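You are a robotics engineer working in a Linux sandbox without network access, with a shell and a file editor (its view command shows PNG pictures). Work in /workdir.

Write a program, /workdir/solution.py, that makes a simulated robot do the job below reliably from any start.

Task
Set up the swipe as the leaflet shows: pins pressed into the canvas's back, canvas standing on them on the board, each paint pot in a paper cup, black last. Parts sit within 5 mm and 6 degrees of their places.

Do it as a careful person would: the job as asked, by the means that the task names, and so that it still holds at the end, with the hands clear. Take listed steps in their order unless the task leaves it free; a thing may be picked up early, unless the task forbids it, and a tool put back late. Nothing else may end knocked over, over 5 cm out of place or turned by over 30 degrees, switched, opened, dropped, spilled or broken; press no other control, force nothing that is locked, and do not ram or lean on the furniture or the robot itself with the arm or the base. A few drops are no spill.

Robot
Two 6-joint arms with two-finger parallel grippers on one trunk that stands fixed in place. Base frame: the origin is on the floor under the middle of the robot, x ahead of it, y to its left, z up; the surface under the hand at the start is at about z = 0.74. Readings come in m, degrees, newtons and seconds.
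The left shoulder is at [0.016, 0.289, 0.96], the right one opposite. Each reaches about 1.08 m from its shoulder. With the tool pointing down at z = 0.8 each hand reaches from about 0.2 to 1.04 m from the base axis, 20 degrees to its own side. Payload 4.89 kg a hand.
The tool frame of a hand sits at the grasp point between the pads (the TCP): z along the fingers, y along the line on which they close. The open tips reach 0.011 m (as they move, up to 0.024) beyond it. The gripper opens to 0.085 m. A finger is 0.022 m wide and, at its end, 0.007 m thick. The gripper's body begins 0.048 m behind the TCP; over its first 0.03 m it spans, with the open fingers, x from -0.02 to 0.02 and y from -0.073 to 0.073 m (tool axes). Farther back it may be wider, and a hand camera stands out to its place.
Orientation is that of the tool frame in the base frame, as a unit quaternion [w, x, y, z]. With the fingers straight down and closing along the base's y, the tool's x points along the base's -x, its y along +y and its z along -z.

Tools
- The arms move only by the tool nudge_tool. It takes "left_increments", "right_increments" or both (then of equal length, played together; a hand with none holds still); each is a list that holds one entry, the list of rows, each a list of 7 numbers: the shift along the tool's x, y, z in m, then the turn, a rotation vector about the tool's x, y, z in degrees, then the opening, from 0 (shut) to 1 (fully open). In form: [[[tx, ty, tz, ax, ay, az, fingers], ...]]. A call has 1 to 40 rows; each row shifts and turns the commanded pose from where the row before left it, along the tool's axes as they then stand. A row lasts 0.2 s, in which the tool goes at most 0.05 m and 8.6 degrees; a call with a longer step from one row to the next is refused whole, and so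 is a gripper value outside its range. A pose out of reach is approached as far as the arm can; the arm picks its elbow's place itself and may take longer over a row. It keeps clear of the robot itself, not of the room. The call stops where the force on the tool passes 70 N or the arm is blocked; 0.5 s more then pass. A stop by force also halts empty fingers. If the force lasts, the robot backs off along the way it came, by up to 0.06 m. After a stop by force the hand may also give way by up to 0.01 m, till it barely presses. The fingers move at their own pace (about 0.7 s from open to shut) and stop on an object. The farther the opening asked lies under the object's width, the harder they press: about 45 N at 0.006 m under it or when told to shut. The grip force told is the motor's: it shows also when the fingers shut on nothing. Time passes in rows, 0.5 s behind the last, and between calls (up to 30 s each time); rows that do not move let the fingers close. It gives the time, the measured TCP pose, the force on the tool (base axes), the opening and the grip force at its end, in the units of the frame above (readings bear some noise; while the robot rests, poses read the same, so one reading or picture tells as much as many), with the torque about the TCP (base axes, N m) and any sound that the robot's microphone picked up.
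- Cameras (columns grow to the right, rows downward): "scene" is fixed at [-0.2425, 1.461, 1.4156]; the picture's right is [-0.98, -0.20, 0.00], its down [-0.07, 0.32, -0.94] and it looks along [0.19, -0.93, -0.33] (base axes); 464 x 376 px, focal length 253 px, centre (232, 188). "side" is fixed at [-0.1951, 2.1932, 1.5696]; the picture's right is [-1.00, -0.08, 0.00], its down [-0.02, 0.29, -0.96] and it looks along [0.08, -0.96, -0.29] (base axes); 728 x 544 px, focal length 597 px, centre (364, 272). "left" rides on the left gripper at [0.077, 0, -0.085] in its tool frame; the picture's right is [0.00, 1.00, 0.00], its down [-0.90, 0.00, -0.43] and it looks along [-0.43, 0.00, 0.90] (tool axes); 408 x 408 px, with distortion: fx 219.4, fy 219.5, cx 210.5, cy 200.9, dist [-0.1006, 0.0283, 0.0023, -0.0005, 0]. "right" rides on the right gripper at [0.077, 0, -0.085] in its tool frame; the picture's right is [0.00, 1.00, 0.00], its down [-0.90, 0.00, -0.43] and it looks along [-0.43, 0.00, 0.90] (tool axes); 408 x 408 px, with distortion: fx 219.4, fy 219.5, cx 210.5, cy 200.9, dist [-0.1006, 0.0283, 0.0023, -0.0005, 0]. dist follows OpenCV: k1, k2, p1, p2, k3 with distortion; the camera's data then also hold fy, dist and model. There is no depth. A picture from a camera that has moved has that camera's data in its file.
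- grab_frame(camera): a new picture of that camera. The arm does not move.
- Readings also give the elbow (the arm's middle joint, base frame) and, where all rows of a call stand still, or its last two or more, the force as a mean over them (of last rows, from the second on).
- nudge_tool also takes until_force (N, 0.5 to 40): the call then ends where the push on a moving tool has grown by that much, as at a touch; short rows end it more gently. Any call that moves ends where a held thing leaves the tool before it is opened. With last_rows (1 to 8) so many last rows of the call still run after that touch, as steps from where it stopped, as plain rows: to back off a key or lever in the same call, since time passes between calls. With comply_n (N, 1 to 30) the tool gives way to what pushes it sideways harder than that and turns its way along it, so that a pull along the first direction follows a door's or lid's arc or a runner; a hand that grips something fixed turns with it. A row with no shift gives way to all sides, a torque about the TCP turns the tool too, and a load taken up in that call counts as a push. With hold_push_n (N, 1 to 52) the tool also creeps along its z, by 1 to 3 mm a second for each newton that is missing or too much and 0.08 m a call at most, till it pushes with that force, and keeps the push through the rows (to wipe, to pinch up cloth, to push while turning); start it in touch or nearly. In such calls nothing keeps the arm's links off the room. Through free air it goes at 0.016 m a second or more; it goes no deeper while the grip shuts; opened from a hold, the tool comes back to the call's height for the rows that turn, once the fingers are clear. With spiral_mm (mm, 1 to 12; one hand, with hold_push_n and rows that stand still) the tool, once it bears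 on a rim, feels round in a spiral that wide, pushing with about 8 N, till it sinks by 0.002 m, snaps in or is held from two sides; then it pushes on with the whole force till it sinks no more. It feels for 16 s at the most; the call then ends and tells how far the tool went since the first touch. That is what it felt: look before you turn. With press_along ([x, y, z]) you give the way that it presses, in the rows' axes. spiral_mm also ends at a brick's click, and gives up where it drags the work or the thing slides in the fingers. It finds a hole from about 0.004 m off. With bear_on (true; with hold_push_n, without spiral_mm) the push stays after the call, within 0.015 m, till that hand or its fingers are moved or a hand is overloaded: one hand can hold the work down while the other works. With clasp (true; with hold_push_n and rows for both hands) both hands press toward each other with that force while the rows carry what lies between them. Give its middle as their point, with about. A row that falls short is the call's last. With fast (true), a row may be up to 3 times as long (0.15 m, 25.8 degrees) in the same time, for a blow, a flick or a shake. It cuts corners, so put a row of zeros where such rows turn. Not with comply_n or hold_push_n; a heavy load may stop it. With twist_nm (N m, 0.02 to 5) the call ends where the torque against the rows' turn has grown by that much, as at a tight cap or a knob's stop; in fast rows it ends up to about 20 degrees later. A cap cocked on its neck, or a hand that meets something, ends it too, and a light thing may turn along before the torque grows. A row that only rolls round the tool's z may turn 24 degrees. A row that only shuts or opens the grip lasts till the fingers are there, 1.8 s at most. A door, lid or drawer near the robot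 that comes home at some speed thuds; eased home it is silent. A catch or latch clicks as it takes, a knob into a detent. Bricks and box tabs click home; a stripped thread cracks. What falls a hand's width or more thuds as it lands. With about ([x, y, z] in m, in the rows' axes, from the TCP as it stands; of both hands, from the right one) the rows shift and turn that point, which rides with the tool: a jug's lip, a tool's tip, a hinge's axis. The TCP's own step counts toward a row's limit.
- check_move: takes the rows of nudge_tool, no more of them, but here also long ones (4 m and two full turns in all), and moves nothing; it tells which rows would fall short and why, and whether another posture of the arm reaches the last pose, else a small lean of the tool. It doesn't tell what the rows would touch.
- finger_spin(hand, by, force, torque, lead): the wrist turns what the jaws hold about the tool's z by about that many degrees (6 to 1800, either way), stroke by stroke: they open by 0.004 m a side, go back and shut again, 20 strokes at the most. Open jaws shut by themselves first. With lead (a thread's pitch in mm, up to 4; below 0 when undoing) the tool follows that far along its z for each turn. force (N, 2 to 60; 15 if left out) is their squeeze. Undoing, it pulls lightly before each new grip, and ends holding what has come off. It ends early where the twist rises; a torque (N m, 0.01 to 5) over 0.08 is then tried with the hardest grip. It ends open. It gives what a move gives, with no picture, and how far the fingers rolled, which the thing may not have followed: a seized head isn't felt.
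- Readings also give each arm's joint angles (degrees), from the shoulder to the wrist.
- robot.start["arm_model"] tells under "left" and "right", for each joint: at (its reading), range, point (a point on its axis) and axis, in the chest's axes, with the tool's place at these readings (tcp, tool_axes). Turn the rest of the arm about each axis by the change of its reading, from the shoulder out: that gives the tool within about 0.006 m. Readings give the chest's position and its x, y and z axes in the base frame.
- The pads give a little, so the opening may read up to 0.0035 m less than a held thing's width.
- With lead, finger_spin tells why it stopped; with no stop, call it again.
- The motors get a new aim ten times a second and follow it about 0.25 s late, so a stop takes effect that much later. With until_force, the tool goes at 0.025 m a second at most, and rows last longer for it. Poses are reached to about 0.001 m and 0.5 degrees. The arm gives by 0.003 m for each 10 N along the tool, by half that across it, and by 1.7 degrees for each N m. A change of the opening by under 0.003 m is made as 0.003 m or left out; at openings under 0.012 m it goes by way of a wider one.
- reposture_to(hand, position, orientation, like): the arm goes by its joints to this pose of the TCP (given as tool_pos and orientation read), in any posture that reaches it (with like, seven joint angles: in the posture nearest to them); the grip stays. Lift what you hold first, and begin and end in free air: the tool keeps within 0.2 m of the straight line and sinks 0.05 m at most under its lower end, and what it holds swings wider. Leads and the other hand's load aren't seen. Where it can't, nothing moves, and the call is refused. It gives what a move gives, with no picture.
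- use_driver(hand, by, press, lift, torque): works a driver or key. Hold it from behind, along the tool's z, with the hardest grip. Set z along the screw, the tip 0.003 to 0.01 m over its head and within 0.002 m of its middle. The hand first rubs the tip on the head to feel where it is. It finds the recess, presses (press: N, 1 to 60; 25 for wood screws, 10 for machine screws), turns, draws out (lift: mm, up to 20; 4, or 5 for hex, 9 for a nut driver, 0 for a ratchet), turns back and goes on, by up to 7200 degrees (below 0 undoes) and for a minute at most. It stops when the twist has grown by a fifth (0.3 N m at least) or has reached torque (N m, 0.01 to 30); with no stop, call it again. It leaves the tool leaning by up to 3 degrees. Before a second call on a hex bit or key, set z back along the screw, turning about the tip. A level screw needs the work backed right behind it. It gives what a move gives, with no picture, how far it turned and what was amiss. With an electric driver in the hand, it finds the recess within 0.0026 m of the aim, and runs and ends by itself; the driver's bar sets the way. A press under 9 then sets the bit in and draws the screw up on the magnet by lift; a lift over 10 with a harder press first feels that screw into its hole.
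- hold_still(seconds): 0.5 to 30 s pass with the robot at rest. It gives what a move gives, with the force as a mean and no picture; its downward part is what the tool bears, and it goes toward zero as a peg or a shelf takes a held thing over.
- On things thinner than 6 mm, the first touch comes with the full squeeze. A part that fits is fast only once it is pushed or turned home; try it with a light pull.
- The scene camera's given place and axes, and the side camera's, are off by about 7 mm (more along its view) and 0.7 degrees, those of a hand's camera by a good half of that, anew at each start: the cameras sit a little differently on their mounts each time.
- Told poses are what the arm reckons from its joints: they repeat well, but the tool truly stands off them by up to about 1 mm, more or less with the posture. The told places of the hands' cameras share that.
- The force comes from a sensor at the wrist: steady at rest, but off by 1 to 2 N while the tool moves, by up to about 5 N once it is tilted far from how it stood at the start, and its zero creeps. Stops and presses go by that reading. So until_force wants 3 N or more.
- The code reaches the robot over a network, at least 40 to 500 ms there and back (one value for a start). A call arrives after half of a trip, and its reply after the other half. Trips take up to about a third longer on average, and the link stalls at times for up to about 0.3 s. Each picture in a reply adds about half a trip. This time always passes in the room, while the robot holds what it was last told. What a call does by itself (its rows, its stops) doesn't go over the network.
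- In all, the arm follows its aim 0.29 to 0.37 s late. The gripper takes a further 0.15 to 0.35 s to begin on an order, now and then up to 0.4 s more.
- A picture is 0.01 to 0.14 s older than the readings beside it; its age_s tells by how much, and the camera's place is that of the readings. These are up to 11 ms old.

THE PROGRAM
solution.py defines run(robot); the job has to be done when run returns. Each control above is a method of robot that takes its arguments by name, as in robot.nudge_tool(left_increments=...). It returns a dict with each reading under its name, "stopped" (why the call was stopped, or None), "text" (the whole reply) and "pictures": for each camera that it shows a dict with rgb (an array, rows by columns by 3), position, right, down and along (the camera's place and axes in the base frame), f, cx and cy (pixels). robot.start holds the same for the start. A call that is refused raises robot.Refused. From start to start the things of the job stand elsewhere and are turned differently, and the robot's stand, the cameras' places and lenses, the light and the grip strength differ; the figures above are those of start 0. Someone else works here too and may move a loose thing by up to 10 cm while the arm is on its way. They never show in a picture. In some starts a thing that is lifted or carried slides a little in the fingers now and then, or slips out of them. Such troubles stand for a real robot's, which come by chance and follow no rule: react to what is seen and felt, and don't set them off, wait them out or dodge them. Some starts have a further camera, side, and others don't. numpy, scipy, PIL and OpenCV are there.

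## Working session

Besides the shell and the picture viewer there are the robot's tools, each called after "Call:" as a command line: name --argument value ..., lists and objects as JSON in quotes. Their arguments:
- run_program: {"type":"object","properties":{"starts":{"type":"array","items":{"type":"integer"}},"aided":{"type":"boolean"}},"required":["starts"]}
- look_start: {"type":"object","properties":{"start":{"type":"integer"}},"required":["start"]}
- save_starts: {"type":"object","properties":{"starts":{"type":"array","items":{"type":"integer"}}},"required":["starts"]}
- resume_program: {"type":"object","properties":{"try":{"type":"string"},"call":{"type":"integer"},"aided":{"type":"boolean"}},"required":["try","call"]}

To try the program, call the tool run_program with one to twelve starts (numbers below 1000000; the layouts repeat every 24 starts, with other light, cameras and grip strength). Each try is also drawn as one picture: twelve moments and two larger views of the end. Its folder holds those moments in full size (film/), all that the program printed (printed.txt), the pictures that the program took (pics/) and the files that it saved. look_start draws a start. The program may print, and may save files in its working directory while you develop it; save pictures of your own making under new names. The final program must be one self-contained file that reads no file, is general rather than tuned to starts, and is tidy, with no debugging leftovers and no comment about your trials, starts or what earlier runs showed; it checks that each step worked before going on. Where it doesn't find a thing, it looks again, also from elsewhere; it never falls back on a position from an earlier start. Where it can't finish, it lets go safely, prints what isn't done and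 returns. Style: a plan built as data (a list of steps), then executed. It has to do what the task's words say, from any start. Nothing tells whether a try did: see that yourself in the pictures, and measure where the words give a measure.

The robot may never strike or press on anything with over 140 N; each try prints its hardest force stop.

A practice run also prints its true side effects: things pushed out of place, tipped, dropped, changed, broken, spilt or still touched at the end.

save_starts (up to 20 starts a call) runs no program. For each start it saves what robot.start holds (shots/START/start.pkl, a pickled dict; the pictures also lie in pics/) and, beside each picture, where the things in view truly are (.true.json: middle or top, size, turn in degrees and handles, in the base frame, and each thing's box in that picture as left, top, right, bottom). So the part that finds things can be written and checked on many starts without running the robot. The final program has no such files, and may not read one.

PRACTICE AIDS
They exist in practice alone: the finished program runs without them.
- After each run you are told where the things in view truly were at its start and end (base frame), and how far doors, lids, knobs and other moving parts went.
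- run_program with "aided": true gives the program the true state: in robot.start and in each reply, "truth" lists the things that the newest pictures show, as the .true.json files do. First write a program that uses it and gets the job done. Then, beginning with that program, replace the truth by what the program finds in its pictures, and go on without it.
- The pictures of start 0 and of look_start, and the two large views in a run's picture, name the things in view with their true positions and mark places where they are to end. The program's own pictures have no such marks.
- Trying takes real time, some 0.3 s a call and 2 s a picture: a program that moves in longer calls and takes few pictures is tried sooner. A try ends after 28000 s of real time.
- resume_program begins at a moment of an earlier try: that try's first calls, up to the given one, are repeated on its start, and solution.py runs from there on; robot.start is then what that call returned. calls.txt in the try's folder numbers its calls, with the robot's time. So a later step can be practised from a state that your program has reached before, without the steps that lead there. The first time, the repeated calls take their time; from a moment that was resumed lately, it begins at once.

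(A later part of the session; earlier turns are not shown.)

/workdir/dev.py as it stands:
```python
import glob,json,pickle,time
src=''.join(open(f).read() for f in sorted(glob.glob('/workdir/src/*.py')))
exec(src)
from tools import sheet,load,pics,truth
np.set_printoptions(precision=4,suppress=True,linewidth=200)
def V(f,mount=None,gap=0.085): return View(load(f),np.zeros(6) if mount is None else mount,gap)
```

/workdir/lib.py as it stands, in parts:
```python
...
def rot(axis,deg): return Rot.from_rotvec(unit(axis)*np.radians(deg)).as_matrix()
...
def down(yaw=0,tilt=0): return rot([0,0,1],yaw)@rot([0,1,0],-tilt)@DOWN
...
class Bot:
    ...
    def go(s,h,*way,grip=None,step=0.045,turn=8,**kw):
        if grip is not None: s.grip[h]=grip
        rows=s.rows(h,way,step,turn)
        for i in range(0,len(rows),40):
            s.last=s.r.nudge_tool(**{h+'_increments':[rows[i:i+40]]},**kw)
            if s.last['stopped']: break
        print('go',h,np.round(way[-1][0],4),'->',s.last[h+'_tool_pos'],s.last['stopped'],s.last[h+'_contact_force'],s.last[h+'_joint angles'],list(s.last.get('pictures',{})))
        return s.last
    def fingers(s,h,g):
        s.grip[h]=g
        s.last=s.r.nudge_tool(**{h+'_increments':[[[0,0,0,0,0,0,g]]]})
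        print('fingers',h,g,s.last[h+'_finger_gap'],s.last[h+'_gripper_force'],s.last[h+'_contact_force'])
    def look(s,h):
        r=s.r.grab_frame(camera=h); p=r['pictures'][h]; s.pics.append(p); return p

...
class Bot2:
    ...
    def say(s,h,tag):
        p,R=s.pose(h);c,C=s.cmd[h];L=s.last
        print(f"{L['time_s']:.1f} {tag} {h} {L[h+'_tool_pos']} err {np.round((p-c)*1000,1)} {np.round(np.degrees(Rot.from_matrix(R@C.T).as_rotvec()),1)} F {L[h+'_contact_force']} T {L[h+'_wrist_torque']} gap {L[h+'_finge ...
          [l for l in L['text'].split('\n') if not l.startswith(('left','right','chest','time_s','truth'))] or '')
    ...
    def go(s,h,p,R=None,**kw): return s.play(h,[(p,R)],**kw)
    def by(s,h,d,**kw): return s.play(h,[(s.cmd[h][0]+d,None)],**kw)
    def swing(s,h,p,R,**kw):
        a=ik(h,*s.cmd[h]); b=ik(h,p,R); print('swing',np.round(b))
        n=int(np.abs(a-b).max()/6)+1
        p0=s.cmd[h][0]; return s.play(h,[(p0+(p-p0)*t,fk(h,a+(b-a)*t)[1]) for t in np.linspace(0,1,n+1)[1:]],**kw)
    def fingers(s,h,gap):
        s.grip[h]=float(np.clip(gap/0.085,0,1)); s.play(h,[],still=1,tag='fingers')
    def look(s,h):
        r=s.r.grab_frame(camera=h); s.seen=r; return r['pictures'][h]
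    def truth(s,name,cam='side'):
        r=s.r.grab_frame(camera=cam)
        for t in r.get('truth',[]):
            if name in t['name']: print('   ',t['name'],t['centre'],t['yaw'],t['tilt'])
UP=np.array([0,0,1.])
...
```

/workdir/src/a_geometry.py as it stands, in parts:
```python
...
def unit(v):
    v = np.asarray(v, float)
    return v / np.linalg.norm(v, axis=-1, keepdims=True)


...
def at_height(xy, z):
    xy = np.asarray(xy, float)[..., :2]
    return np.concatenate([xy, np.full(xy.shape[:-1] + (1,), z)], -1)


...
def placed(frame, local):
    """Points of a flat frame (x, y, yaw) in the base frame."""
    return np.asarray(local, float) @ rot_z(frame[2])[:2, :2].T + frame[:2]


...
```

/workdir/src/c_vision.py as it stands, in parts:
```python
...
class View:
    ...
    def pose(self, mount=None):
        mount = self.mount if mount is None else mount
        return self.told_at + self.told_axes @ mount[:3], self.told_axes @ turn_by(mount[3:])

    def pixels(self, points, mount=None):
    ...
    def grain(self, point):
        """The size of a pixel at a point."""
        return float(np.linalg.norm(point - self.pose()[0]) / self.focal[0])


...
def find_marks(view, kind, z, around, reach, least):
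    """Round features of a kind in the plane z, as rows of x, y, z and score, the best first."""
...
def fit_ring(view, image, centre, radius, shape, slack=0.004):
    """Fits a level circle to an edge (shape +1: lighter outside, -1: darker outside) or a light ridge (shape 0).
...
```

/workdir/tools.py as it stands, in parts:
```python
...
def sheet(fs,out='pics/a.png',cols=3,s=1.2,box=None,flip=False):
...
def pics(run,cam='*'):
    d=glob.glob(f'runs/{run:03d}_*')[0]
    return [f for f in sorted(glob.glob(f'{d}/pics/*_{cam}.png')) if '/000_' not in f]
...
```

View /workdir/pics/a.png

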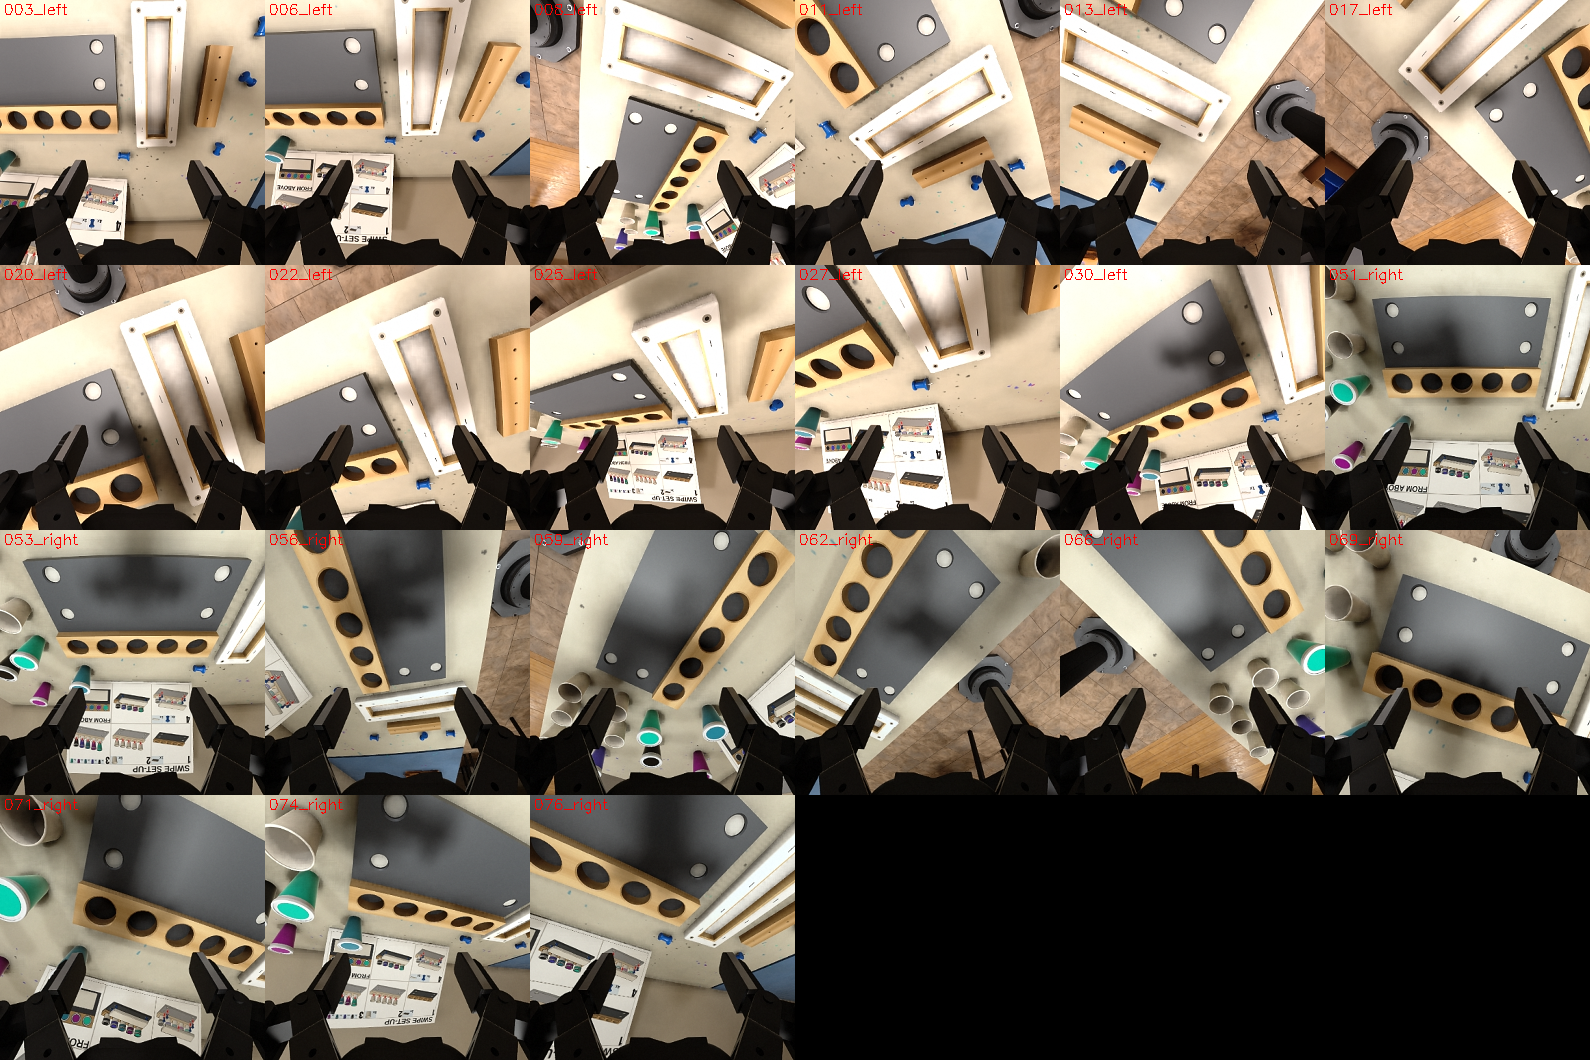

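```bash
cd /workdir; cat > t2.py <<'E'
from dev import *
import re
txt=open('runs/008_start0/printed.txt').read().split('\n')
tcp=[eval(re.search(r'\[.*?\]',txt[i-1]).group()) for i,l in enumerate(txt) if l.startswith('cam')]
fs=pics(8)
RTC=np.array([[0,1,0],[-0.9029,0,-0.4299],[-0.4299,0,0.9029]]).T
for mode in ('cam','tcp'):
 for h in ('left','right'):
    mount=np.zeros(6)
    views=[]
    for f,p in zip(fs,tcp):
        if h in f:
            v=V(f,mount)
            if mode=='tcp': v.told_at=np.array(p)+v.told_axes@RTC.T@[0.077,0,-0.085]
            views.append(v)
    pts=[('hole',at_height(x,0.762)) for x in placed(np.array([0.791,0.125,2]),HOLES)]
    B=np.array([0.758,-0.14,-90])
    pts+=[('spot',at_height(x,0.745)) for x in placed(B,HOLES)]+[('well',at_height(x,0.774)) for x in placed(B,WELLS+[0,0.01])]
    X=np.array([p for k,p in pts])
    for it in range(3):
        obs=[];rad={'spot':[],'well':[]}
        for v in views:
            for i,(k,_) in enumerate(pts):
                if v.grain(X[i])>0.0018 or unit(v.pose()[0]-X[i])[2]<0.7: continue
                m=find_marks(v,k,X[i][2],X[i],0.012,0.5)
                if not len(m): continue
                c={'hole':fit_hole,'spot':fit_spot,'well':fit_well}[k](v,m[0])
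                if c is not None:
                    obs.append((v,i,v.pixels(c)))
                    if k!='hole': rad[k].append(fit_ring(v,'light',c,*((0.013,-1) if k=='spot' else (0.024,1)))[1])
        def res(x):
            P=x[6:].reshape(-1,3)
            return np.concatenate([v.pixels(P[i],x[:6])-uv for v,i,uv in obs]+[(P-X).ravel()*5])
        r=least_squares(res,np.r_[mount,X.ravel()],x_scale=np.r_[[1e-3]*3,[.3]*3,[1e-3]*X.size],loss='soft_l1',f_scale=0.5)
        mount[:]=r.x[:6];X=r.x[6:].reshape(-1,3)
    e=r.fun[:2*len(obs)].reshape(-1,2)
    print(mode,h,'mount',mount*[1000,1000,1000,1,1,1],'rms',np.sqrt((e**2).mean()),len(obs),{k:np.median(r) for k,r in rad.items()})
    for i,(k,_) in enumerate(pts):
        s=[o[1]==i for o in obs]
        if sum(s)>2: print('  ',k,X[i],sum(s),round(np.sqrt((e[s]**2).mean()),2))
E
python3 t2.py
```

```text
cam left mount [-1.3936 -3.4692  1.1993  0.1073  0.1828 -0.1177] rms 0.10000348399559951 49 {'spot': np.float64(0.012007733069235645), 'well': np.float64(0.023652168656085736)}
   hole [0.6535 0.081  0.7619] 8 0.11
   hole [0.6506 0.155  0.7619] 8 0.09
   hole [0.9306 0.0918 0.7617] 4 0.06
   hole [0.9278 0.1658 0.7617] 3 0.1
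   spot [ 0.7138 -0.0027  0.7534] 9 0.11
   spot [ 0.7879 -0.0027  0.7532] 9 0.13
   well [ 0.8646 -0.0051  0.772 ] 5 0.07
cam right mount [-0.5022 -1.1035  6.7115 -0.2133  0.0189  0.275 ] rms 0.10183635968698238 56 {'spot': np.float64(0.011974156449392698), 'well': np.float64(0.023723426001633668)}
   spot [ 0.7149 -0.0007  0.754 ] 5 0.03
   spot [ 0.7889 -0.0006  0.754 ] 6 0.07
   spot [ 0.7149 -0.2779  0.7535] 6 0.09
   spot [ 0.7889 -0.2777  0.7539] 8 0.12
   well [ 0.8659 -0.0032  0.7726] 5 0.08
   well [ 0.8659 -0.0712  0.7724] 5 0.1
   well [ 0.8659 -0.1392  0.7724] 8 0.1
   well [ 0.8658 -0.2072  0.7725] 8 0.15
   well [ 0.8657 -0.2752  0.7723] 4 0.1
tcp left mount [-1.279  -3.4837  1.9684  0.1641  0.1509 -0.1551] rms 0.08674033239028975 49 {'spot': np.float64(0.012001978033549719), 'well': np.float64(0.02363878222272342)}
   hole [0.6532 0.0817 0.7616] 8 0.09
   hole [0.6503 0.1557 0.7617] 8 0.11
   hole [0.9302 0.0926 0.7612] 4 0.03
   hole [0.927  0.1665 0.7616] 3 0.03
   spot [ 0.7136 -0.002   0.7529] 9 0.07
   spot [ 0.7876 -0.002   0.7529] 9 0.1
   well [ 0.8644 -0.0045  0.7714] 5 0.1
tcp right mount [-0.49   -0.9449  7.2462 -0.1886 -0.0129  0.296 ] rms 0.09674435987068535 56 {'spot': np.float64(0.011947466369880779), 'well': np.float64(0.0237053742126897)}
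   spot [ 0.7141 -0.0013  0.7537] 5 0.07
   spot [ 0.7881 -0.0014  0.7537] 6 0.11
   spot [ 0.7141 -0.2782  0.7535] 6 0.07
   spot [ 0.788  -0.2782  0.7536] 8 0.07
   well [ 0.865  -0.0041  0.7723] 5 0.1
   well [ 0.865  -0.072   0.7721] 5 0.11
   well [ 0.865  -0.1399  0.772 ] 8 0.11
   well [ 0.8649 -0.2079  0.7721] 8 0.13
   well [ 0.865  -0.2759  0.7717] 4 0.08
```

```bash
cd /workdir; sed -n 14,24p runs/007_start0/calls.txt | tr '\n' ';'; sed -i "s/\[l for l in L\['text'\].split('\\\\n') if not l.startswith(('left','right','chest','time_s','truth'))\]/[l for l in L['text'].split('\\\\n') if not l.startswith(('left','right','chest','time_s','truth','stopped'))]/; s/{L\['stopped'\] or ''}/{(L['stopped'] or '')[:60]}/" lib.py
cat > main.py <<'E'
def run(robot):
    b=Bot2(robot); h='left'
    p0=np.array([0.6366-0.0030,0.1575-0.0022,0.8155])
    for d in [(0.0025,0),(-0.0025,0),(0,0.0025),(0,-0.0025),(0.0015,0),(-0.0015,0),(0,0.0015),(0,-0.0015),(0,0)]:
        b.go(h,p0+[*d,0],still=2)
        b.by(h,-UP*0.012,until_force=3,step=0.001)
        b.by(h,UP*(p0[2]-b.cmd[h][0][2]),still=1)
    b.go(h,p0,still=2); b.look(h); b.truth('pin')
    b.by(h,-UP*0.002,still=2)
    for i in range(14):
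        c=b.cmd[h][0]-UP*0.002
        b.by(h,-UP*0.002,still=2); b.cmd[h]=(c,b.cmd[h][1])
        if i%4==3: b.look(h)
        if abs(b.last['left_contact_force'][2])>32: break
    b.truth('pin')
    b.go(h,b.pose(h)[0],still=2)
    b.fingers(h,0.045); b.by(h,UP*0.03,still=2); b.look(h); b.look('right'); b.truth('pin')
E
cat lib.py main.py > solution.py
```

```text
14 22.1 s nudge_tool;15 22.4 s grab_frame;16 24.1 s nudge_tool;17 24.3 s grab_frame;18 24.7 s grab_frame;19 28.0 s nudge_tool;20 28.3 s grab_frame;21 30.0 s nudge_tool;22 31.7 s nudge_tool;23 33.3 s nudge_tool;24 33.5 s grab_frame;
```

Call:
resume_program --try "007_start0" --call 20 --aided true

```text
start 0: the program ran to its end; ended at 115 s after 55 calls; force stops 0; side effects: none; picture: runs/009_start0/film.png
truly, at the start (base frame, m): narrow canvas middle [0.791, 0.125, 0.751], turned 2.0 degrees; small paper cup middle [0.671, -0.373, 0.768], turned 30.0 degrees; green paint pot middle [0.867, -0.389, 0.778], turned 8.0 degrees; small paper cup middle [0.668, -0.463, 0.768], turned -8.0 degrees; magenta paint pot middle [1.085, -0.479, 0.778], turned 164.0 degrees; small paper cup middle [0.65, -0.586, 0.768], turned -18.0 degrees; teal paint pot middle [0.987, -0.301, 0.778], turned 106.0 degrees; small paper cup middle [0.774, -0.378, 0.768], turned 24.0 degrees; violet paint pot middle [0.794, -0.622, 0.778], turned -32.0 degrees; small paper cup middle [0.806, -0.474, 0.768], turned -16.0 degrees; black paint pot middle [0.914, -0.474, 0.778], turned -4.0 degrees; blue push pin middle [0.769, 0.328, 0.752], turned 136.0 degrees; blue push pin middle [0.663, 0.333, 0.752], turned 69.0 degrees; blue push pin middle [0.951, 0.306, 0.752], turned 69.0 degrees; blue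 push pin middle [0.979, 0.052, 0.752], turned -167.0 degrees; pouring board middle [0.796, -0.14, 0.757], turned -90.0 degrees
truly, at the end (base frame, m): narrow canvas middle [0.791, 0.125, 0.751], turned 2.0 degrees; green paint pot middle [0.867, -0.389, 0.778], turned 8.0 degrees; small paper cup middle [0.668, -0.463, 0.768], turned -8.0 degrees; magenta paint pot middle [1.085, -0.479, 0.778], turned 164.0 degrees; small paper cup middle [0.65, -0.586, 0.768], turned -18.0 degrees; teal paint pot middle [0.987, -0.301, 0.778], turned 106.0 degrees; black paint pot middle [0.914, -0.474, 0.778], turned -4.0 degrees; blue push pin middle [0.769, 0.328, 0.752], turned 136.0 degrees; blue push pin middle [0.624, 0.154, 0.757], turned 35.0 degrees; blue push pin middle [0.951, 0.306, 0.752], turned 69.0 degrees; blue push pin middle [0.979, 0.052, 0.752], turned -167.0 degrees; pin block middle [0.797, 0.25, 0.75], turned -90.0 degrees; pouring board middle [0.796, -0.14, 0.757], turned -90.0 degrees
 0.] F [-0.5, -2.1, 0.2] T [0.23, -0.02, 0.22] gap 0.0191 0.0  
92.2 go left [0.632, 0.1555, 0.8083] err [-1.6  0.2  0.8] [0. 0. 0.] F [-1.2, -2.2, -0.2] T [0.23, -0.14, 0.23] gap 0.0191 0.0  
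93.6 go left [0.632, 0.1553, 0.8064] err [-1.6  0.   0.9] [0. 0. 0.] F [-0.4, -1.9, -0.1] T [0.19, -0.04, 0.2] gap 0.0191 0.1  
95.4 go left [0.6318, 0.1554, 0.8042] err [-1.8  0.1  0.7] [0. 0. 0.] F [-0.7, -1.6, -0.4] T [0.14, -0.1, 0.18] gap 0.0191 0.1  
96.8 go left [0.6318, 0.1553, 0.8021] err [-1.8  0.   0.6] [0. 0. 0.] F [-0.2, -1.6, 0.2] T [0.15, 0.0, 0.18] gap 0.0191 0.1  
98.3 go left [0.6318, 0.1554, 0.8001] err [-1.8  0.1  0.6] [0. 0. 0.] F [-0.8, -0.8, -0.2] T [0.07, -0.08, 0.09] gap 0.0191 0.0  
99.7 go left [0.632, 0.1553, 0.798] err [-1.6  0.   0.5] [0. 0. 0.] F [-1.1, -0.7, -0.5] T [0.05, -0.14, 0.1] gap 0.0191 0.0  
101.5 go left [0.632, 0.1554, 0.7959] err [-1.6  0.1  0.4] [0. 0. 0.] F [-0.8, -2.2, 0.1] T [0.23, -0.07, 0.23] gap 0.0191 0.1  
103.0 go left [0.6322, 0.1554, 0.7941] err [-1.4  0.1  0.6] [0. 0. 0.] F [-1.1, -1.9, -0.6] T [0.2, -0.15, 0.19] gap 0.0191 0.0  
104.4 go left [0.6319, 0.1554, 0.7921] err [-1.7  0.1  0.6] [0. 0. 0.] F [-1.1, -1.8, -0.5] T [0.16, -0.16, 0.19] gap 0.0191 0.0  
105.8 go left [0.6318, 0.155, 0.7899] err [-1.8 -0.3  0.4] [0. 0. 0.] F [-1.2, -0.9, -0.5] T [0.08, -0.15, 0.11] gap 0.0191 0.0  
107.6 go left [0.6316, 0.1552, 0.7879] err [-2.  -0.1  0.4] [0. 0. 0.] F [-0.9, -1.4, -0.6] T [0.13, -0.13, 0.17] gap 0.0191 0.1  
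109.1 go left [0.6321, 0.1553, 0.7871] err [-1.5  0.   1.6] [-0.1 -0.1 -0. ] F [-1.0, -1.1, 2.0] T [0.1, -0.15, 0.16] gap 0.0191 0.1  
    blue push pin [0.769, 0.328, 0.752] 136.0 95
    blue push pin [0.624, 0.154, 0.757] 35.0 112
    blue push pin [0.951, 0.306, 0.752] 69.0 95
    blue push pin [0.979, 0.052, 0.752] -167.0 95
    pin block [0.797, 0.25, 0.75] -90.0 0
110.8 go left [0.6308, 0.1551, 0.7872] err [-1.3 -0.2  0.1] [0. 0. 0.] F [-0.9, -1.1, -0.7] T [0.11, -0.17, 0.15] gap 0.0191 0.1  
112.5 fingers left [0.6303, 0.1557, 0.7872] err [-1.8  0.4  0.1] [0. 0. 0.] F [-1.1, -1.2, -0.6] T [0.12, -0.17, 0.14] gap 0.0451 0.0  
114.0 go left [0.6301, 0.1557, 0.8175] err [-2.   0.4  0.4] [-0.1 -0.4 -0.1] F [-1.2, -1.2, -0.9] T [0.11, -0.19, 0.12] gap 0.0451 0.0  
    blue push pin [0.769, 0.328, 0.752] 136.0 95
    blue push pin [0.624, 0.154, 0.757] 35.0 113
    blue push pin [0.951, 0.306, 0.752] 69.0 95
    blue push pin [0.979, 0.052, 0.752] -167.0 95
    pin block [0.797, 0.25, 0.75] -90.0 0
```

```bash
cd /workdir; sed -i "s/b=Bot2(robot); h='left'/b=Bot2(robot); h='left'; b.grip[h]=0.012\/0.085/" main.py; cat lib.py main.py > solution.py
```

```text
(no output)
```

Call:
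resume_program --try "007_start0" --call 20 --aided true

```text
start 0: the program ran to its end; ended at 102 s after 55 calls; force stops 0; side effects: none; picture: runs/010_start0/film.png
truly, at the start (base frame, m): narrow canvas middle [0.791, 0.125, 0.751], turned 2.0 degrees; small paper cup middle [0.671, -0.373, 0.768], turned 30.0 degrees; green paint pot middle [0.867, -0.389, 0.778], turned 8.0 degrees; small paper cup middle [0.668, -0.463, 0.768], turned -8.0 degrees; magenta paint pot middle [1.085, -0.479, 0.778], turned 164.0 degrees; small paper cup middle [0.65, -0.586, 0.768], turned -18.0 degrees; teal paint pot middle [0.987, -0.301, 0.778], turned 106.0 degrees; small paper cup middle [0.774, -0.378, 0.768], turned 24.0 degrees; violet paint pot middle [0.794, -0.622, 0.778], turned -32.0 degrees; small paper cup middle [0.806, -0.474, 0.768], turned -16.0 degrees; black paint pot middle [0.914, -0.474, 0.778], turned -4.0 degrees; blue push pin middle [0.769, 0.328, 0.752], turned 136.0 degrees; blue push pin middle [0.663, 0.333, 0.752], turned 69.0 degrees; blue push pin middle [0.951, 0.306, 0.752], turned 69.0 degrees; blue push pin middle [0.979, 0.052, 0.752], turned -167.0 degrees; pouring board middle [0.796, -0.14, 0.757], turned -90.0 degrees
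truly, at the end (base frame, m): narrow canvas middle [0.789, 0.125, 0.751], turned 2.0 degrees; green paint pot middle [0.867, -0.389, 0.778], turned 8.0 degrees; magenta paint pot middle [1.085, -0.479, 0.778], turned 164.0 degrees; small paper cup middle [0.65, -0.586, 0.768], turned -18.0 degrees; teal paint pot middle [0.987, -0.301, 0.778], turned 106.0 degrees; black paint pot middle [0.914, -0.474, 0.778], turned -4.0 degrees; blue push pin middle [0.769, 0.328, 0.752], turned 136.0 degrees; blue push pin middle [0.649, 0.155, 0.771], turned 165.0 degrees; blue push pin middle [0.951, 0.306, 0.752], turned 69.0 degrees; blue push pin middle [0.979, 0.052, 0.752], turned -167.0 degrees; pin block middle [0.797, 0.25, 0.75], turned -90.0 degrees; pouring board middle [0.796, -0.14, 0.757], turned -90.0 degrees
 [0.633, 0.1553, 0.809] err [-0.6  0.   1.5] [ 0.  -0.2 -0. ] F [-0.5, -2.1, 3.6] T [0.23, -0.23, 0.25] gap 0.0195 45.2  
81.1 go left [0.633, 0.1552, 0.807] err [-0.6 -0.1  1.5] [ 0.  -0.2 -0. ] F [-0.3, -1.9, 3.7] T [0.18, -0.21, 0.2] gap 0.0195 45.0  
82.9 go left [0.633, 0.1551, 0.8062] err [-0.6 -0.2  2.7] [ 0.  -0.4 -0. ] F [-0.7, -1.7, 6.1] T [0.19, -0.22, 0.21] gap 0.0195 44.4  
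84.3 go left [0.6327, 0.1552, 0.8054] err [-0.9 -0.1  3.9] [ 0.  -0.4 -0. ] F [-1.1, -1.6, 8.2] T [0.22, -0.28, 0.21] gap 0.0195 44.5  
85.8 go left [0.6327, 0.1551, 0.8046] err [-0.9 -0.2  5.1] [ 0.  -0.3 -0. ] F [-1.6, -0.5, 11.4] T [0.13, -0.28, 0.12] gap 0.0195 44.6  
87.2 go left [0.6325, 0.1548, 0.804] err [-1.1 -0.5  6.5] [ 0.  -0.1 -0. ] F [-1.7, -0.6, 14.5] T [0.17, -0.3, 0.15] gap 0.0195 44.6  
89.0 go left [0.6325, 0.1548, 0.8036] err [-1.1 -0.5  8.1] [ 0.  -0.1 -0. ] F [-2.1, -0.7, 16.9] T [0.18, -0.32, 0.17] gap 0.0195 45.1  
90.4 go left [0.6331, 0.155, 0.7999] err [-0.5 -0.3  6.4] [0. 0. 0.] F [0.3, -1.0, 14.3] T [0.16, -0.25, 0.19] gap 0.0195 45.0  ['heard: snap']
91.9 go left [0.6331, 0.155, 0.7997] err [-0.5 -0.3  8.2] [-0.1 -0.  -0. ] F [-1.3, -1.0, 17.4] T [0.2, -0.24, 0.23] gap 0.0195 44.7  
93.3 go left [0.6332, 0.1552, 0.7995] err [-0.4 -0.1 10. ] [-0.1 -0.3 -0. ] F [-0.4, -2.1, 21.0] T [0.09, -0.28, 0.17] gap 0.0195 45.0  
95.1 go left [0.6332, 0.1547, 0.7994] err [-0.4 -0.6 11.9] [ 0.1 -0.5  0.1] F [0.3, -0.5, 26.1] T [0.19, -0.39, 0.22] gap 0.0195 44.1  
96.6 go left [0.6336, 0.1547, 0.7992] err [ 0.  -0.6 13.7] [ 0.1 -0.1  0. ] F [0.4, -0.2, 28.5] T [0.2, -0.43, 0.23] gap 0.0195 44.5  
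    blue push pin [0.769, 0.328, 0.752] 136.0 95
    blue push pin [0.65, 0.156, 0.771] 165.0 2
    blue push pin [0.951, 0.306, 0.752] 69.0 95
    blue push pin [0.979, 0.052, 0.752] -167.0 95
    pin block [0.797, 0.25, 0.75] -90.0 0
98.3 go left [0.6332, 0.1544, 0.7998] err [-0.4 -0.3  0.6] [-0.1  1.7 -0.1] F [0.4, -1.8, 1.7] T [0.15, 0.02, 0.19] gap 0.0195 44.6  
99.8 fingers left [0.6332, 0.1544, 0.7998] err [-0.4 -0.3  0.6] [-0.1  1.7 -0.1] F [-0.6, -1.6, 0.4] T [0.14, 0.0, 0.18] gap 0.0451 0.1  
101.2 go left [0.6337, 0.1549, 0.8298] err [0.1 0.2 0.6] [-0.1  1.7 -0.1] F [-1.3, -1.2, -0.8] T [0.11, -0.2, 0.13] gap 0.0451 0.0  
    blue push pin [0.769, 0.328, 0.752] 136.0 95
    blue push pin [0.649, 0.155, 0.771] 165.0 0
    blue push pin [0.951, 0.306, 0.752] 69.0 95
    blue push pin [0.979, 0.052, 0.752] -167.0 95
    pin block [0.797, 0.25, 0.75] -90.0 0
```

```bash
cd /workdir; grep -v -E "0.769, 0.328|0.951, 0.306|0.979, 0.052|pin block" runs/010_start0/printed.txt | cut -c1-200 | head -32 | awk 'NR%3==2 || NR>27'
```

```text
31.9 go left [0.6361, 0.1552, 0.8123] err [ 0.  -0.1  8.8] [0. 0. 0.] F [-0.9, -1.5, -0.3] T [0.16, -0.1, 0.15] gap 0.0195 44.4 stopped in row 7 (left hand): the force on the tool changed  
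36.6 go left [0.6304, 0.1554, 0.8131] err [-0.7  0.1  9.6] [0. 0. 0.] F [-0.3, -1.5, 0.0] T [0.14, -0.08, 0.16] gap 0.0195 45.2 stopped in row 7 (left hand): the force on the tool changed  
41.3 go left [0.6339, 0.1581, 0.8131] err [0.3 0.3 9.6] [0. 0. 0.] F [-1.6, -2.1, -0.1] T [0.2, -0.2, 0.22] gap 0.0195 45.1 stopped in row 6 (left hand): the force on the tool changed  
45.9 go left [0.6336, 0.1526, 0.813] err [ 0.  -0.2  9.5] [0. 0. 0.] F [-0.8, -1.7, 0.5] T [0.15, -0.12, 0.17] gap 0.0195 44.4 stopped in row 6 (left hand): the force on the tool changed  
50.9 go left [0.6351, 0.1548, 0.8114] err [ 0.  -0.5  7.9] [0. 0. 0.] F [-0.9, -0.8, -0.3] T [0.07, -0.12, 0.11] gap 0.0195 44.9 stopped in row 7 (left hand): the force on the tool changed  
55.7 go left [0.6327, 0.1554, 0.8124] err [0.6 0.1 8.9] [0. 0. 0.] F [-0.1, -1.8, -0.3] T [0.16, -0.12, 0.15] gap 0.0195 44.6 stopped in row 7 (left hand): the force on the tool changed  
60.5 go left [0.633, 0.1576, 0.8133] err [-0.6  0.8  9.8] [0. 0. 0.] F [-1.7, -1.6, 0.0] T [0.15, -0.24, 0.18] gap 0.0195 45.5 stopped in row 7 (left hand): the force on the tool changed  
65.3 go left [0.6342, 0.1536, 0.8121] err [ 0.6 -0.2  8.6] [-0.1 -0.1 -0. ] F [-1.2, -0.8, -0.2] T [0.12, -0.25, 0.13] gap 0.0195 45.1 stopped in row 7 (left hand): the force on the tool changed  
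70.4 go left [0.6333, 0.1551, 0.81] err [-0.3 -0.2  6.5] [0.1 0.1 0. ] F [-1.1, -1.8, 0.0] T [0.18, -0.19, 0.19] gap 0.0195 45.2 stopped in row 8 (left hand): the force on the tool changed  
73.2 go left [0.633, 0.155, 0.8159] err [-0.6 -0.3  0.4] [0. 0. 0.] F [-1.3, -2.4, -0.9] T [0.24, -0.19, 0.24] gap 0.0195 45.0  
    blue push pin [0.649, 0.156, 0.787] 165.0 3
75.3 go left [0.6333, 0.155, 0.8139] err [-0.3 -0.3  0.4] [0. 0. 0.] F [-1.5, -2.3, -0.1] T [0.24, -0.13, 0.25] gap 0.0195 45.1  
76.7 go left [0.6332, 0.155, 0.8118] err [-0.4 -0.3  0.3] [0. 0. 0.] F [-0.7, -1.7, -0.4] T [0.16, -0.1, 0.18] gap 0.0195 45.1  
78.2 go left [0.6333, 0.1553, 0.8103] err [-0.3  0.   0.8] [ 0.  -0.1 -0.1] F [-0.4, -1.3, 1.0] T [0.14, -0.19, 0.16] gap 0.0195 44.7  
```

```bash
cd /workdir; cat > main.py <<'E'
def run(robot):
    b=Bot2(robot); L,R='left','right'
    b.grip[L]=0.05/0.085
    c=np.array([0.791,0.125,0.772])+rot(UP,2)@[0,0.0385,0]
    b.swing(L,c+UP*0.06,down(2),still=2)
    b.go(L,c,until_force=6,still=2); b.look(L)
    b.fingers(L,0.012)
    b.by(L,UP*0.089,still=3); b.truth('canvas')
    b.swing(L,np.array([0.74+0.0385,0.0,0.861]),down(-90),still=2); b.look(L); b.truth('canvas')
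    H=down(0,90)@rot(UP,90)
    b.grip[R]=0.05/0.085
    b.swing(R,np.array([0.62,-0.2,0.95]),H)
    b.swing(R,np.array([0.62,0,0.84]),H,still=2); b.look(R)
    b.go(R,[0.685,0,0.84],until_force=6,still=2)
    b.fingers(R,0.012); b.look(R); b.look(L)
    b.fingers(L,0.05); b.by(L,UP*0.06); b.swing(L,np.array([0.7,0.35,1.0]),down(0)); b.truth('canvas')
    b.go(R,[0.685,0,0.96]); 
    b.swing(R,np.array([0.685,0,0.96]),down(0,90)); b.look(R)
    H=down(0,90)@rot(UP,-90)
    b.swing(R,np.array([0.685,0,0.96]),H,still=2); b.truth('canvas')
    H=down(0,84)@rot(UP,-90)
    b.swing(R,np.array([0.696,-0.14,0.83]),H,still=2)
    b.go(R,[0.696,-0.14,0.79],until_force=5,step=0.003); b.look(R); b.truth('canvas')
    b.swing(L,np.array([0.76,-0.02,1.0]),down(-70,10),still=2); b.look(L)
    b.by(R,UP*0.02); b.fingers(R,0.045)
    b.go(R,[0.696,-0.14,0.79],until_force=5,step=0.003); b.truth('canvas')
E
cat lib.py main.py > solution.py
```

```text
(no output)
```

Call:
run_program --starts '[0]' --aided true

```text
start 0: the program ran to its end; ended at 67 s after 35 calls; force stops 0; side effects: none; picture: runs/011_start0/film.png
truly, at the start (base frame, m): narrow canvas middle [0.791, 0.125, 0.751], turned 2.0 degrees; small paper cup middle [0.671, -0.373, 0.768], turned 30.0 degrees; green paint pot middle [0.867, -0.389, 0.778], turned 8.0 degrees; small paper cup middle [0.668, -0.463, 0.768], turned -8.0 degrees; magenta paint pot middle [1.085, -0.479, 0.778], turned 164.0 degrees; small paper cup middle [0.65, -0.586, 0.768], turned -18.0 degrees; teal paint pot middle [0.987, -0.301, 0.778], turned 106.0 degrees; small paper cup middle [0.774, -0.378, 0.768], turned 24.0 degrees; violet paint pot middle [0.794, -0.622, 0.778], turned -32.0 degrees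; small paper cup middle [0.806, -0.474, 0.768], turned -16.0 degrees; black paint pot middle [0.914, -0.474, 0.778], turned -4.0 degrees; blue push pin middle [0.769, 0.328, 0.752], turned 136.0 degrees; blue push pin middle [0.663, 0.333, 0.752], turned 69.0 degrees; blue push pin middle [0.951, 0.306, 0.752], turned 69.0 degrees; blue push pin middle [0.979, 0.052, 0.752], turned -167.0 degrees; pouring board middle [0.796, -0.14, 0.757], turned -90.0 degrees
truly, at the end (base frame, m): narrow canvas middle [0.727, 0.131, 0.751], turned 1.0 degrees; small paper cup middle [0.671, -0.373, 0.768], turned 30.0 degrees; green paint pot middle [0.867, -0.389, 0.778], turned 8.0 degrees; small paper cup middle [0.668, -0.463, 0.768], turned -8.0 degrees; magenta paint pot middle [1.085, -0.479, 0.778], turned 164.0 degrees; small paper cup middle [0.65, -0.586, 0.768], turned -18.0 degrees; teal paint pot middle [0.987, -0.301, 0.778], turned 106.0 degrees; small paper cup middle [0.774, -0.378, 0.768], turned 24.0 degrees; violet paint pot middle [0.794, -0.622, 0.778], turned -32.0 degrees; small paper cup middle [0.806, -0.474, 0.768], turned -16.0 degrees; black paint pot middle [0.914, -0.474, 0.778], turned -4.0 degrees; blue push pin middle [0.769, 0.328, 0.752], turned 136.0 degrees; blue push pin middle [0.663, 0.333, 0.752], turned 69.0 degrees; blue push pin middle [0.951, 0.306, 0.752], turned 69.0 degrees; blue push pin middle [0.979, 0.052, 0.752], turned -167.0 degrees; pouring board middle [0.796, -0.14, 0.757], turned -90.0 degrees
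rr [ 0.  -0.2  0.4] [ 0.  -0.1  0.1] F [-0.7, 0.0, 1.0] T [0.03, 0.2, 0.0] gap 0.0504 0.1  
28.8 go right [0.685, -0.0004, 0.8407] err [ 0.  -0.4  0.7] [ 0.  -0.1  0.1] F [-0.9, 0.6, 1.3] T [0.0, 0.25, -0.09] gap 0.0504 0.1  
30.4 fingers right [0.685, -0.0004, 0.8407] err [ 0.  -0.4  0.7] [ 0.  -0.1  0.1] F [-0.9, 0.4, 1.3] T [0.01, 0.25, -0.06] gap 0.0124 0.1  
32.7 fingers left [0.7782, 0.0002, 0.8604] err [-0.3  0.2 -0.6] [-0.1 -0.1  0.1] F [-0.1, -0.1, -0.8] T [0.03, -0.01, 0.01] gap 0.0504 0.1  
34.0 go left [0.7784, 0.0004, 0.9209] err [-0.1  0.4 -0.1] [-0.2 -0.   0.2] F [-0.3, -0.5, -1.1] T [0.08, -0.03, 0.0] gap 0.0504 0.0  
swing [ -6.  21.   0.  86. 107.  90.  -6.]
39.2 go left [0.7, 0.3507, 0.9988] err [ 0.   0.7 -1.2] [-0.5  0.1 -0.1] F [0.1, -0.7, -0.7] T [0.11, 0.03, -0.01] gap 0.0504 0.0  
    narrow canvas [0.727, 0.131, 0.751] 1.0 0
41.0 go right [0.685, -0.0003, 0.9599] err [ 0.  -0.3 -0.1] [-0.1  0.1  0.1] F [-0.7, -0.2, 1.3] T [0.02, 0.27, 0.0] gap 0.0124 0.0  
swing [ 34.  56.   0.  93. 239. 124.   0.]
44.8 go right [0.6848, -0.0003, 0.9602] err [-0.2 -0.3  0.2] [-0.2  0.2  0.2] F [-1.3, 0.0, 1.5] T [0.02, 0.28, 0.0] gap 0.0124 0.1  
swing [ 34.  56.   0.  93. 239. 124. -90.]
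49.6 go right [0.6847, -0.0003, 0.9603] err [-0.3 -0.3  0.3] [ 0.1 -0.2  0.2] F [-1.1, 0.1, 1.5] T [0.02, 0.26, -0.03] gap 0.0124 0.1  
    narrow canvas [0.727, 0.131, 0.751] 1.0 0
swing [ 19.  65.   0. 105. 253. 109. -88.]
52.4 go right [0.6965, -0.1404, 0.8305] err [ 0.5 -0.4  0.5] [0.1 0.  0.2] F [-0.5, 0.3, 1.9] T [0.01, 0.34, -0.06] gap 0.0124 0.1  
56.1 go right [0.6965, -0.1406, 0.7964] err [ 0.5 -0.6  6.4] [-0.   0.1  0.2] F [-0.2, 0.3, 1.6] T [0.02, 0.3, -0.04] gap 0.0124 0.1 stopped in row 14 (right hand): the force on the tool change 
    narrow canvas [0.727, 0.131, 0.751] 1.0 0
swing [ 21.  44.   0.  52. 102.  82. -49.]
61.2 go left [0.7591, -0.0187, 1.0011] err [-0.9  1.3  1.1] [-0.6  0.2 -0.2] F [-0.3, 0.0, -0.5] T [0.01, -0.02, 0.0] gap 0.0504 0.1  
62.6 go right [0.6963, -0.1403, 0.8159] err [-0.2  0.3 -0.5] [0. 0. 0.] F [-0.3, 0.0, 0.9] T [0.03, 0.19, -0.01] gap 0.0124 0.1  
64.2 fingers right [0.6964, -0.1403, 0.8162] err [-0.1  0.3 -0.2] [ 0.1 -0.1 -0. ] F [-0.4, 0.2, 0.9] T [0.02, 0.19, -0.04] gap 0.0451 0.1  
66.6 go right [0.6964, -0.1394, 0.799] err [0.4 0.6 9. ] [0.1 0.1 0.1] F [-0.5, 0.3, 1.6] T [0.01, 0.29, -0.05] gap 0.0451 0.1 stopped in row 8 (right hand): the force on the tool changed 
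    narrow canvas [0.727, 0.131, 0.751] 1.0 0
```

```bash
cd /workdir; cut -c1-230 runs/011_start0/printed.txt | head -22;  python3 -c "
from tools import *
fs=pics(11)
ims=[cv2.resize(cv2.imread(f)[130:400,60:330],(408,408)) if 'side' in f else f for f in fs]
sheet(ims,cols=5,s=0.8)
"
```

```text
swing [  9.  47.   0.  70. 117.  90.  11.]
4.0 go left [0.7896, 0.1632, 0.8321] err [-0.1 -0.3  0.1] [ 0.2  0.  -0.1] F [0.1, -0.3, -0.9] T [0.06, 0.03, 0.0] gap 0.0504 0.1  
7.2 go left [0.7896, 0.1631, 0.7808] err [-0.1 -0.4  8.8] [ 0.2  0.  -0.1] F [0.5, 0.0, 0.2] T [0.02, 0.1, 0.01] gap 0.0504 0.0 stopped in row 2 (left hand): the force on the tool changed  
9.2 fingers left [0.7903, 0.1626, 0.7859] err [ 0.7 -0.5  5.1] [ 0.  -0.1 -0. ] F [-0.4, -1.1, 7.6] T [-0.03, 0.05, -0.02] gap 0.0124 0.1  
11.0 go left [0.7894, 0.1637, 0.8708] err [-0.9  1.1 -4.1] [-0.   0.1  0. ] F [-0.2, -0.5, -1.8] T [0.09, -0.02, -0.02] gap 0.0124 0.1  
    narrow canvas [0.727, 0.131, 0.751] 1.0 0
swing [ 21.  54.   0.  52. 106.  90. -69.]
15.4 go left [0.7783, -0.0001, 0.8606] err [-0.2 -0.1 -0.4] [-0.2 -0.   0.1] F [-0.5, 0.6, -0.9] T [-0.06, -0.04, 0.01] gap 0.0124 0.1  
    narrow canvas [0.727, 0.131, 0.751] 1.0 0
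swing [ 14.  49.   0. 125. 264. 104.  90.]
22.2 go right [0.6194, -0.1998, 0.9502] err [-0.6  0.2  0.2] [ 0.  -0.   0.2] F [-1.0, 0.4, 1.6] T [0.04, 0.25, -0.07] gap 0.0504 0.0  
swing [ 38.  69.   0.  95. 253. 128.  90.]
24.6 go right [0.62, -0.0002, 0.8404] err [ 0.  -0.2  0.4] [ 0.  -0.1  0.1] F [-0.7, 0.0, 1.0] T [0.03, 0.2, 0.0] gap 0.0504 0.1  
28.8 go right [0.685, -0.0004, 0.8407] err [ 0.  -0.4  0.7] [ 0.  -0.1  0.1] F [-0.9, 0.6, 1.3] T [0.0, 0.25, -0.09] gap 0.0504 0.1  
30.4 fingers right [0.685, -0.0004, 0.8407] err [ 0.  -0.4  0.7] [ 0.  -0.1  0.1] F [-0.9, 0.4, 1.3] T [0.01, 0.25, -0.06] gap 0.0124 0.1  
32.7 fingers left [0.7782, 0.0002, 0.8604] err [-0.3  0.2 -0.6] [-0.1 -0.1  0.1] F [-0.1, -0.1, -0.8] T [0.03, -0.01, 0.01] gap 0.0504 0.1  
34.0 go left [0.7784, 0.0004, 0.9209] err [-0.1  0.4 -0.1] [-0.2 -0.   0.2] F [-0.3, -0.5, -1.1] T [0.08, -0.03, 0.0] gap 0.0504 0.0  
swing [ -6.  21.   0.  86. 107.  90.  -6.]
39.2 go left [0.7, 0.3507, 0.9988] err [ 0.   0.7 -1.2] [-0.5  0.1 -0.1] F [0.1, -0.7, -0.7] T [0.11, 0.03, -0.01] gap 0.0504 0.0  
    narrow canvas [0.727, 0.131, 0.751] 1.0 0
41.0 go right [0.685, -0.0003, 0.9599] err [ 0.  -0.3 -0.1] [-0.1  0.1  0.1] F [-0.7, -0.2, 1.3] T [0.02, 0.27, 0.0] gap 0.0124 0.0  
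swing [ 34.  56.   0.  93. 239. 124.   0.]
```

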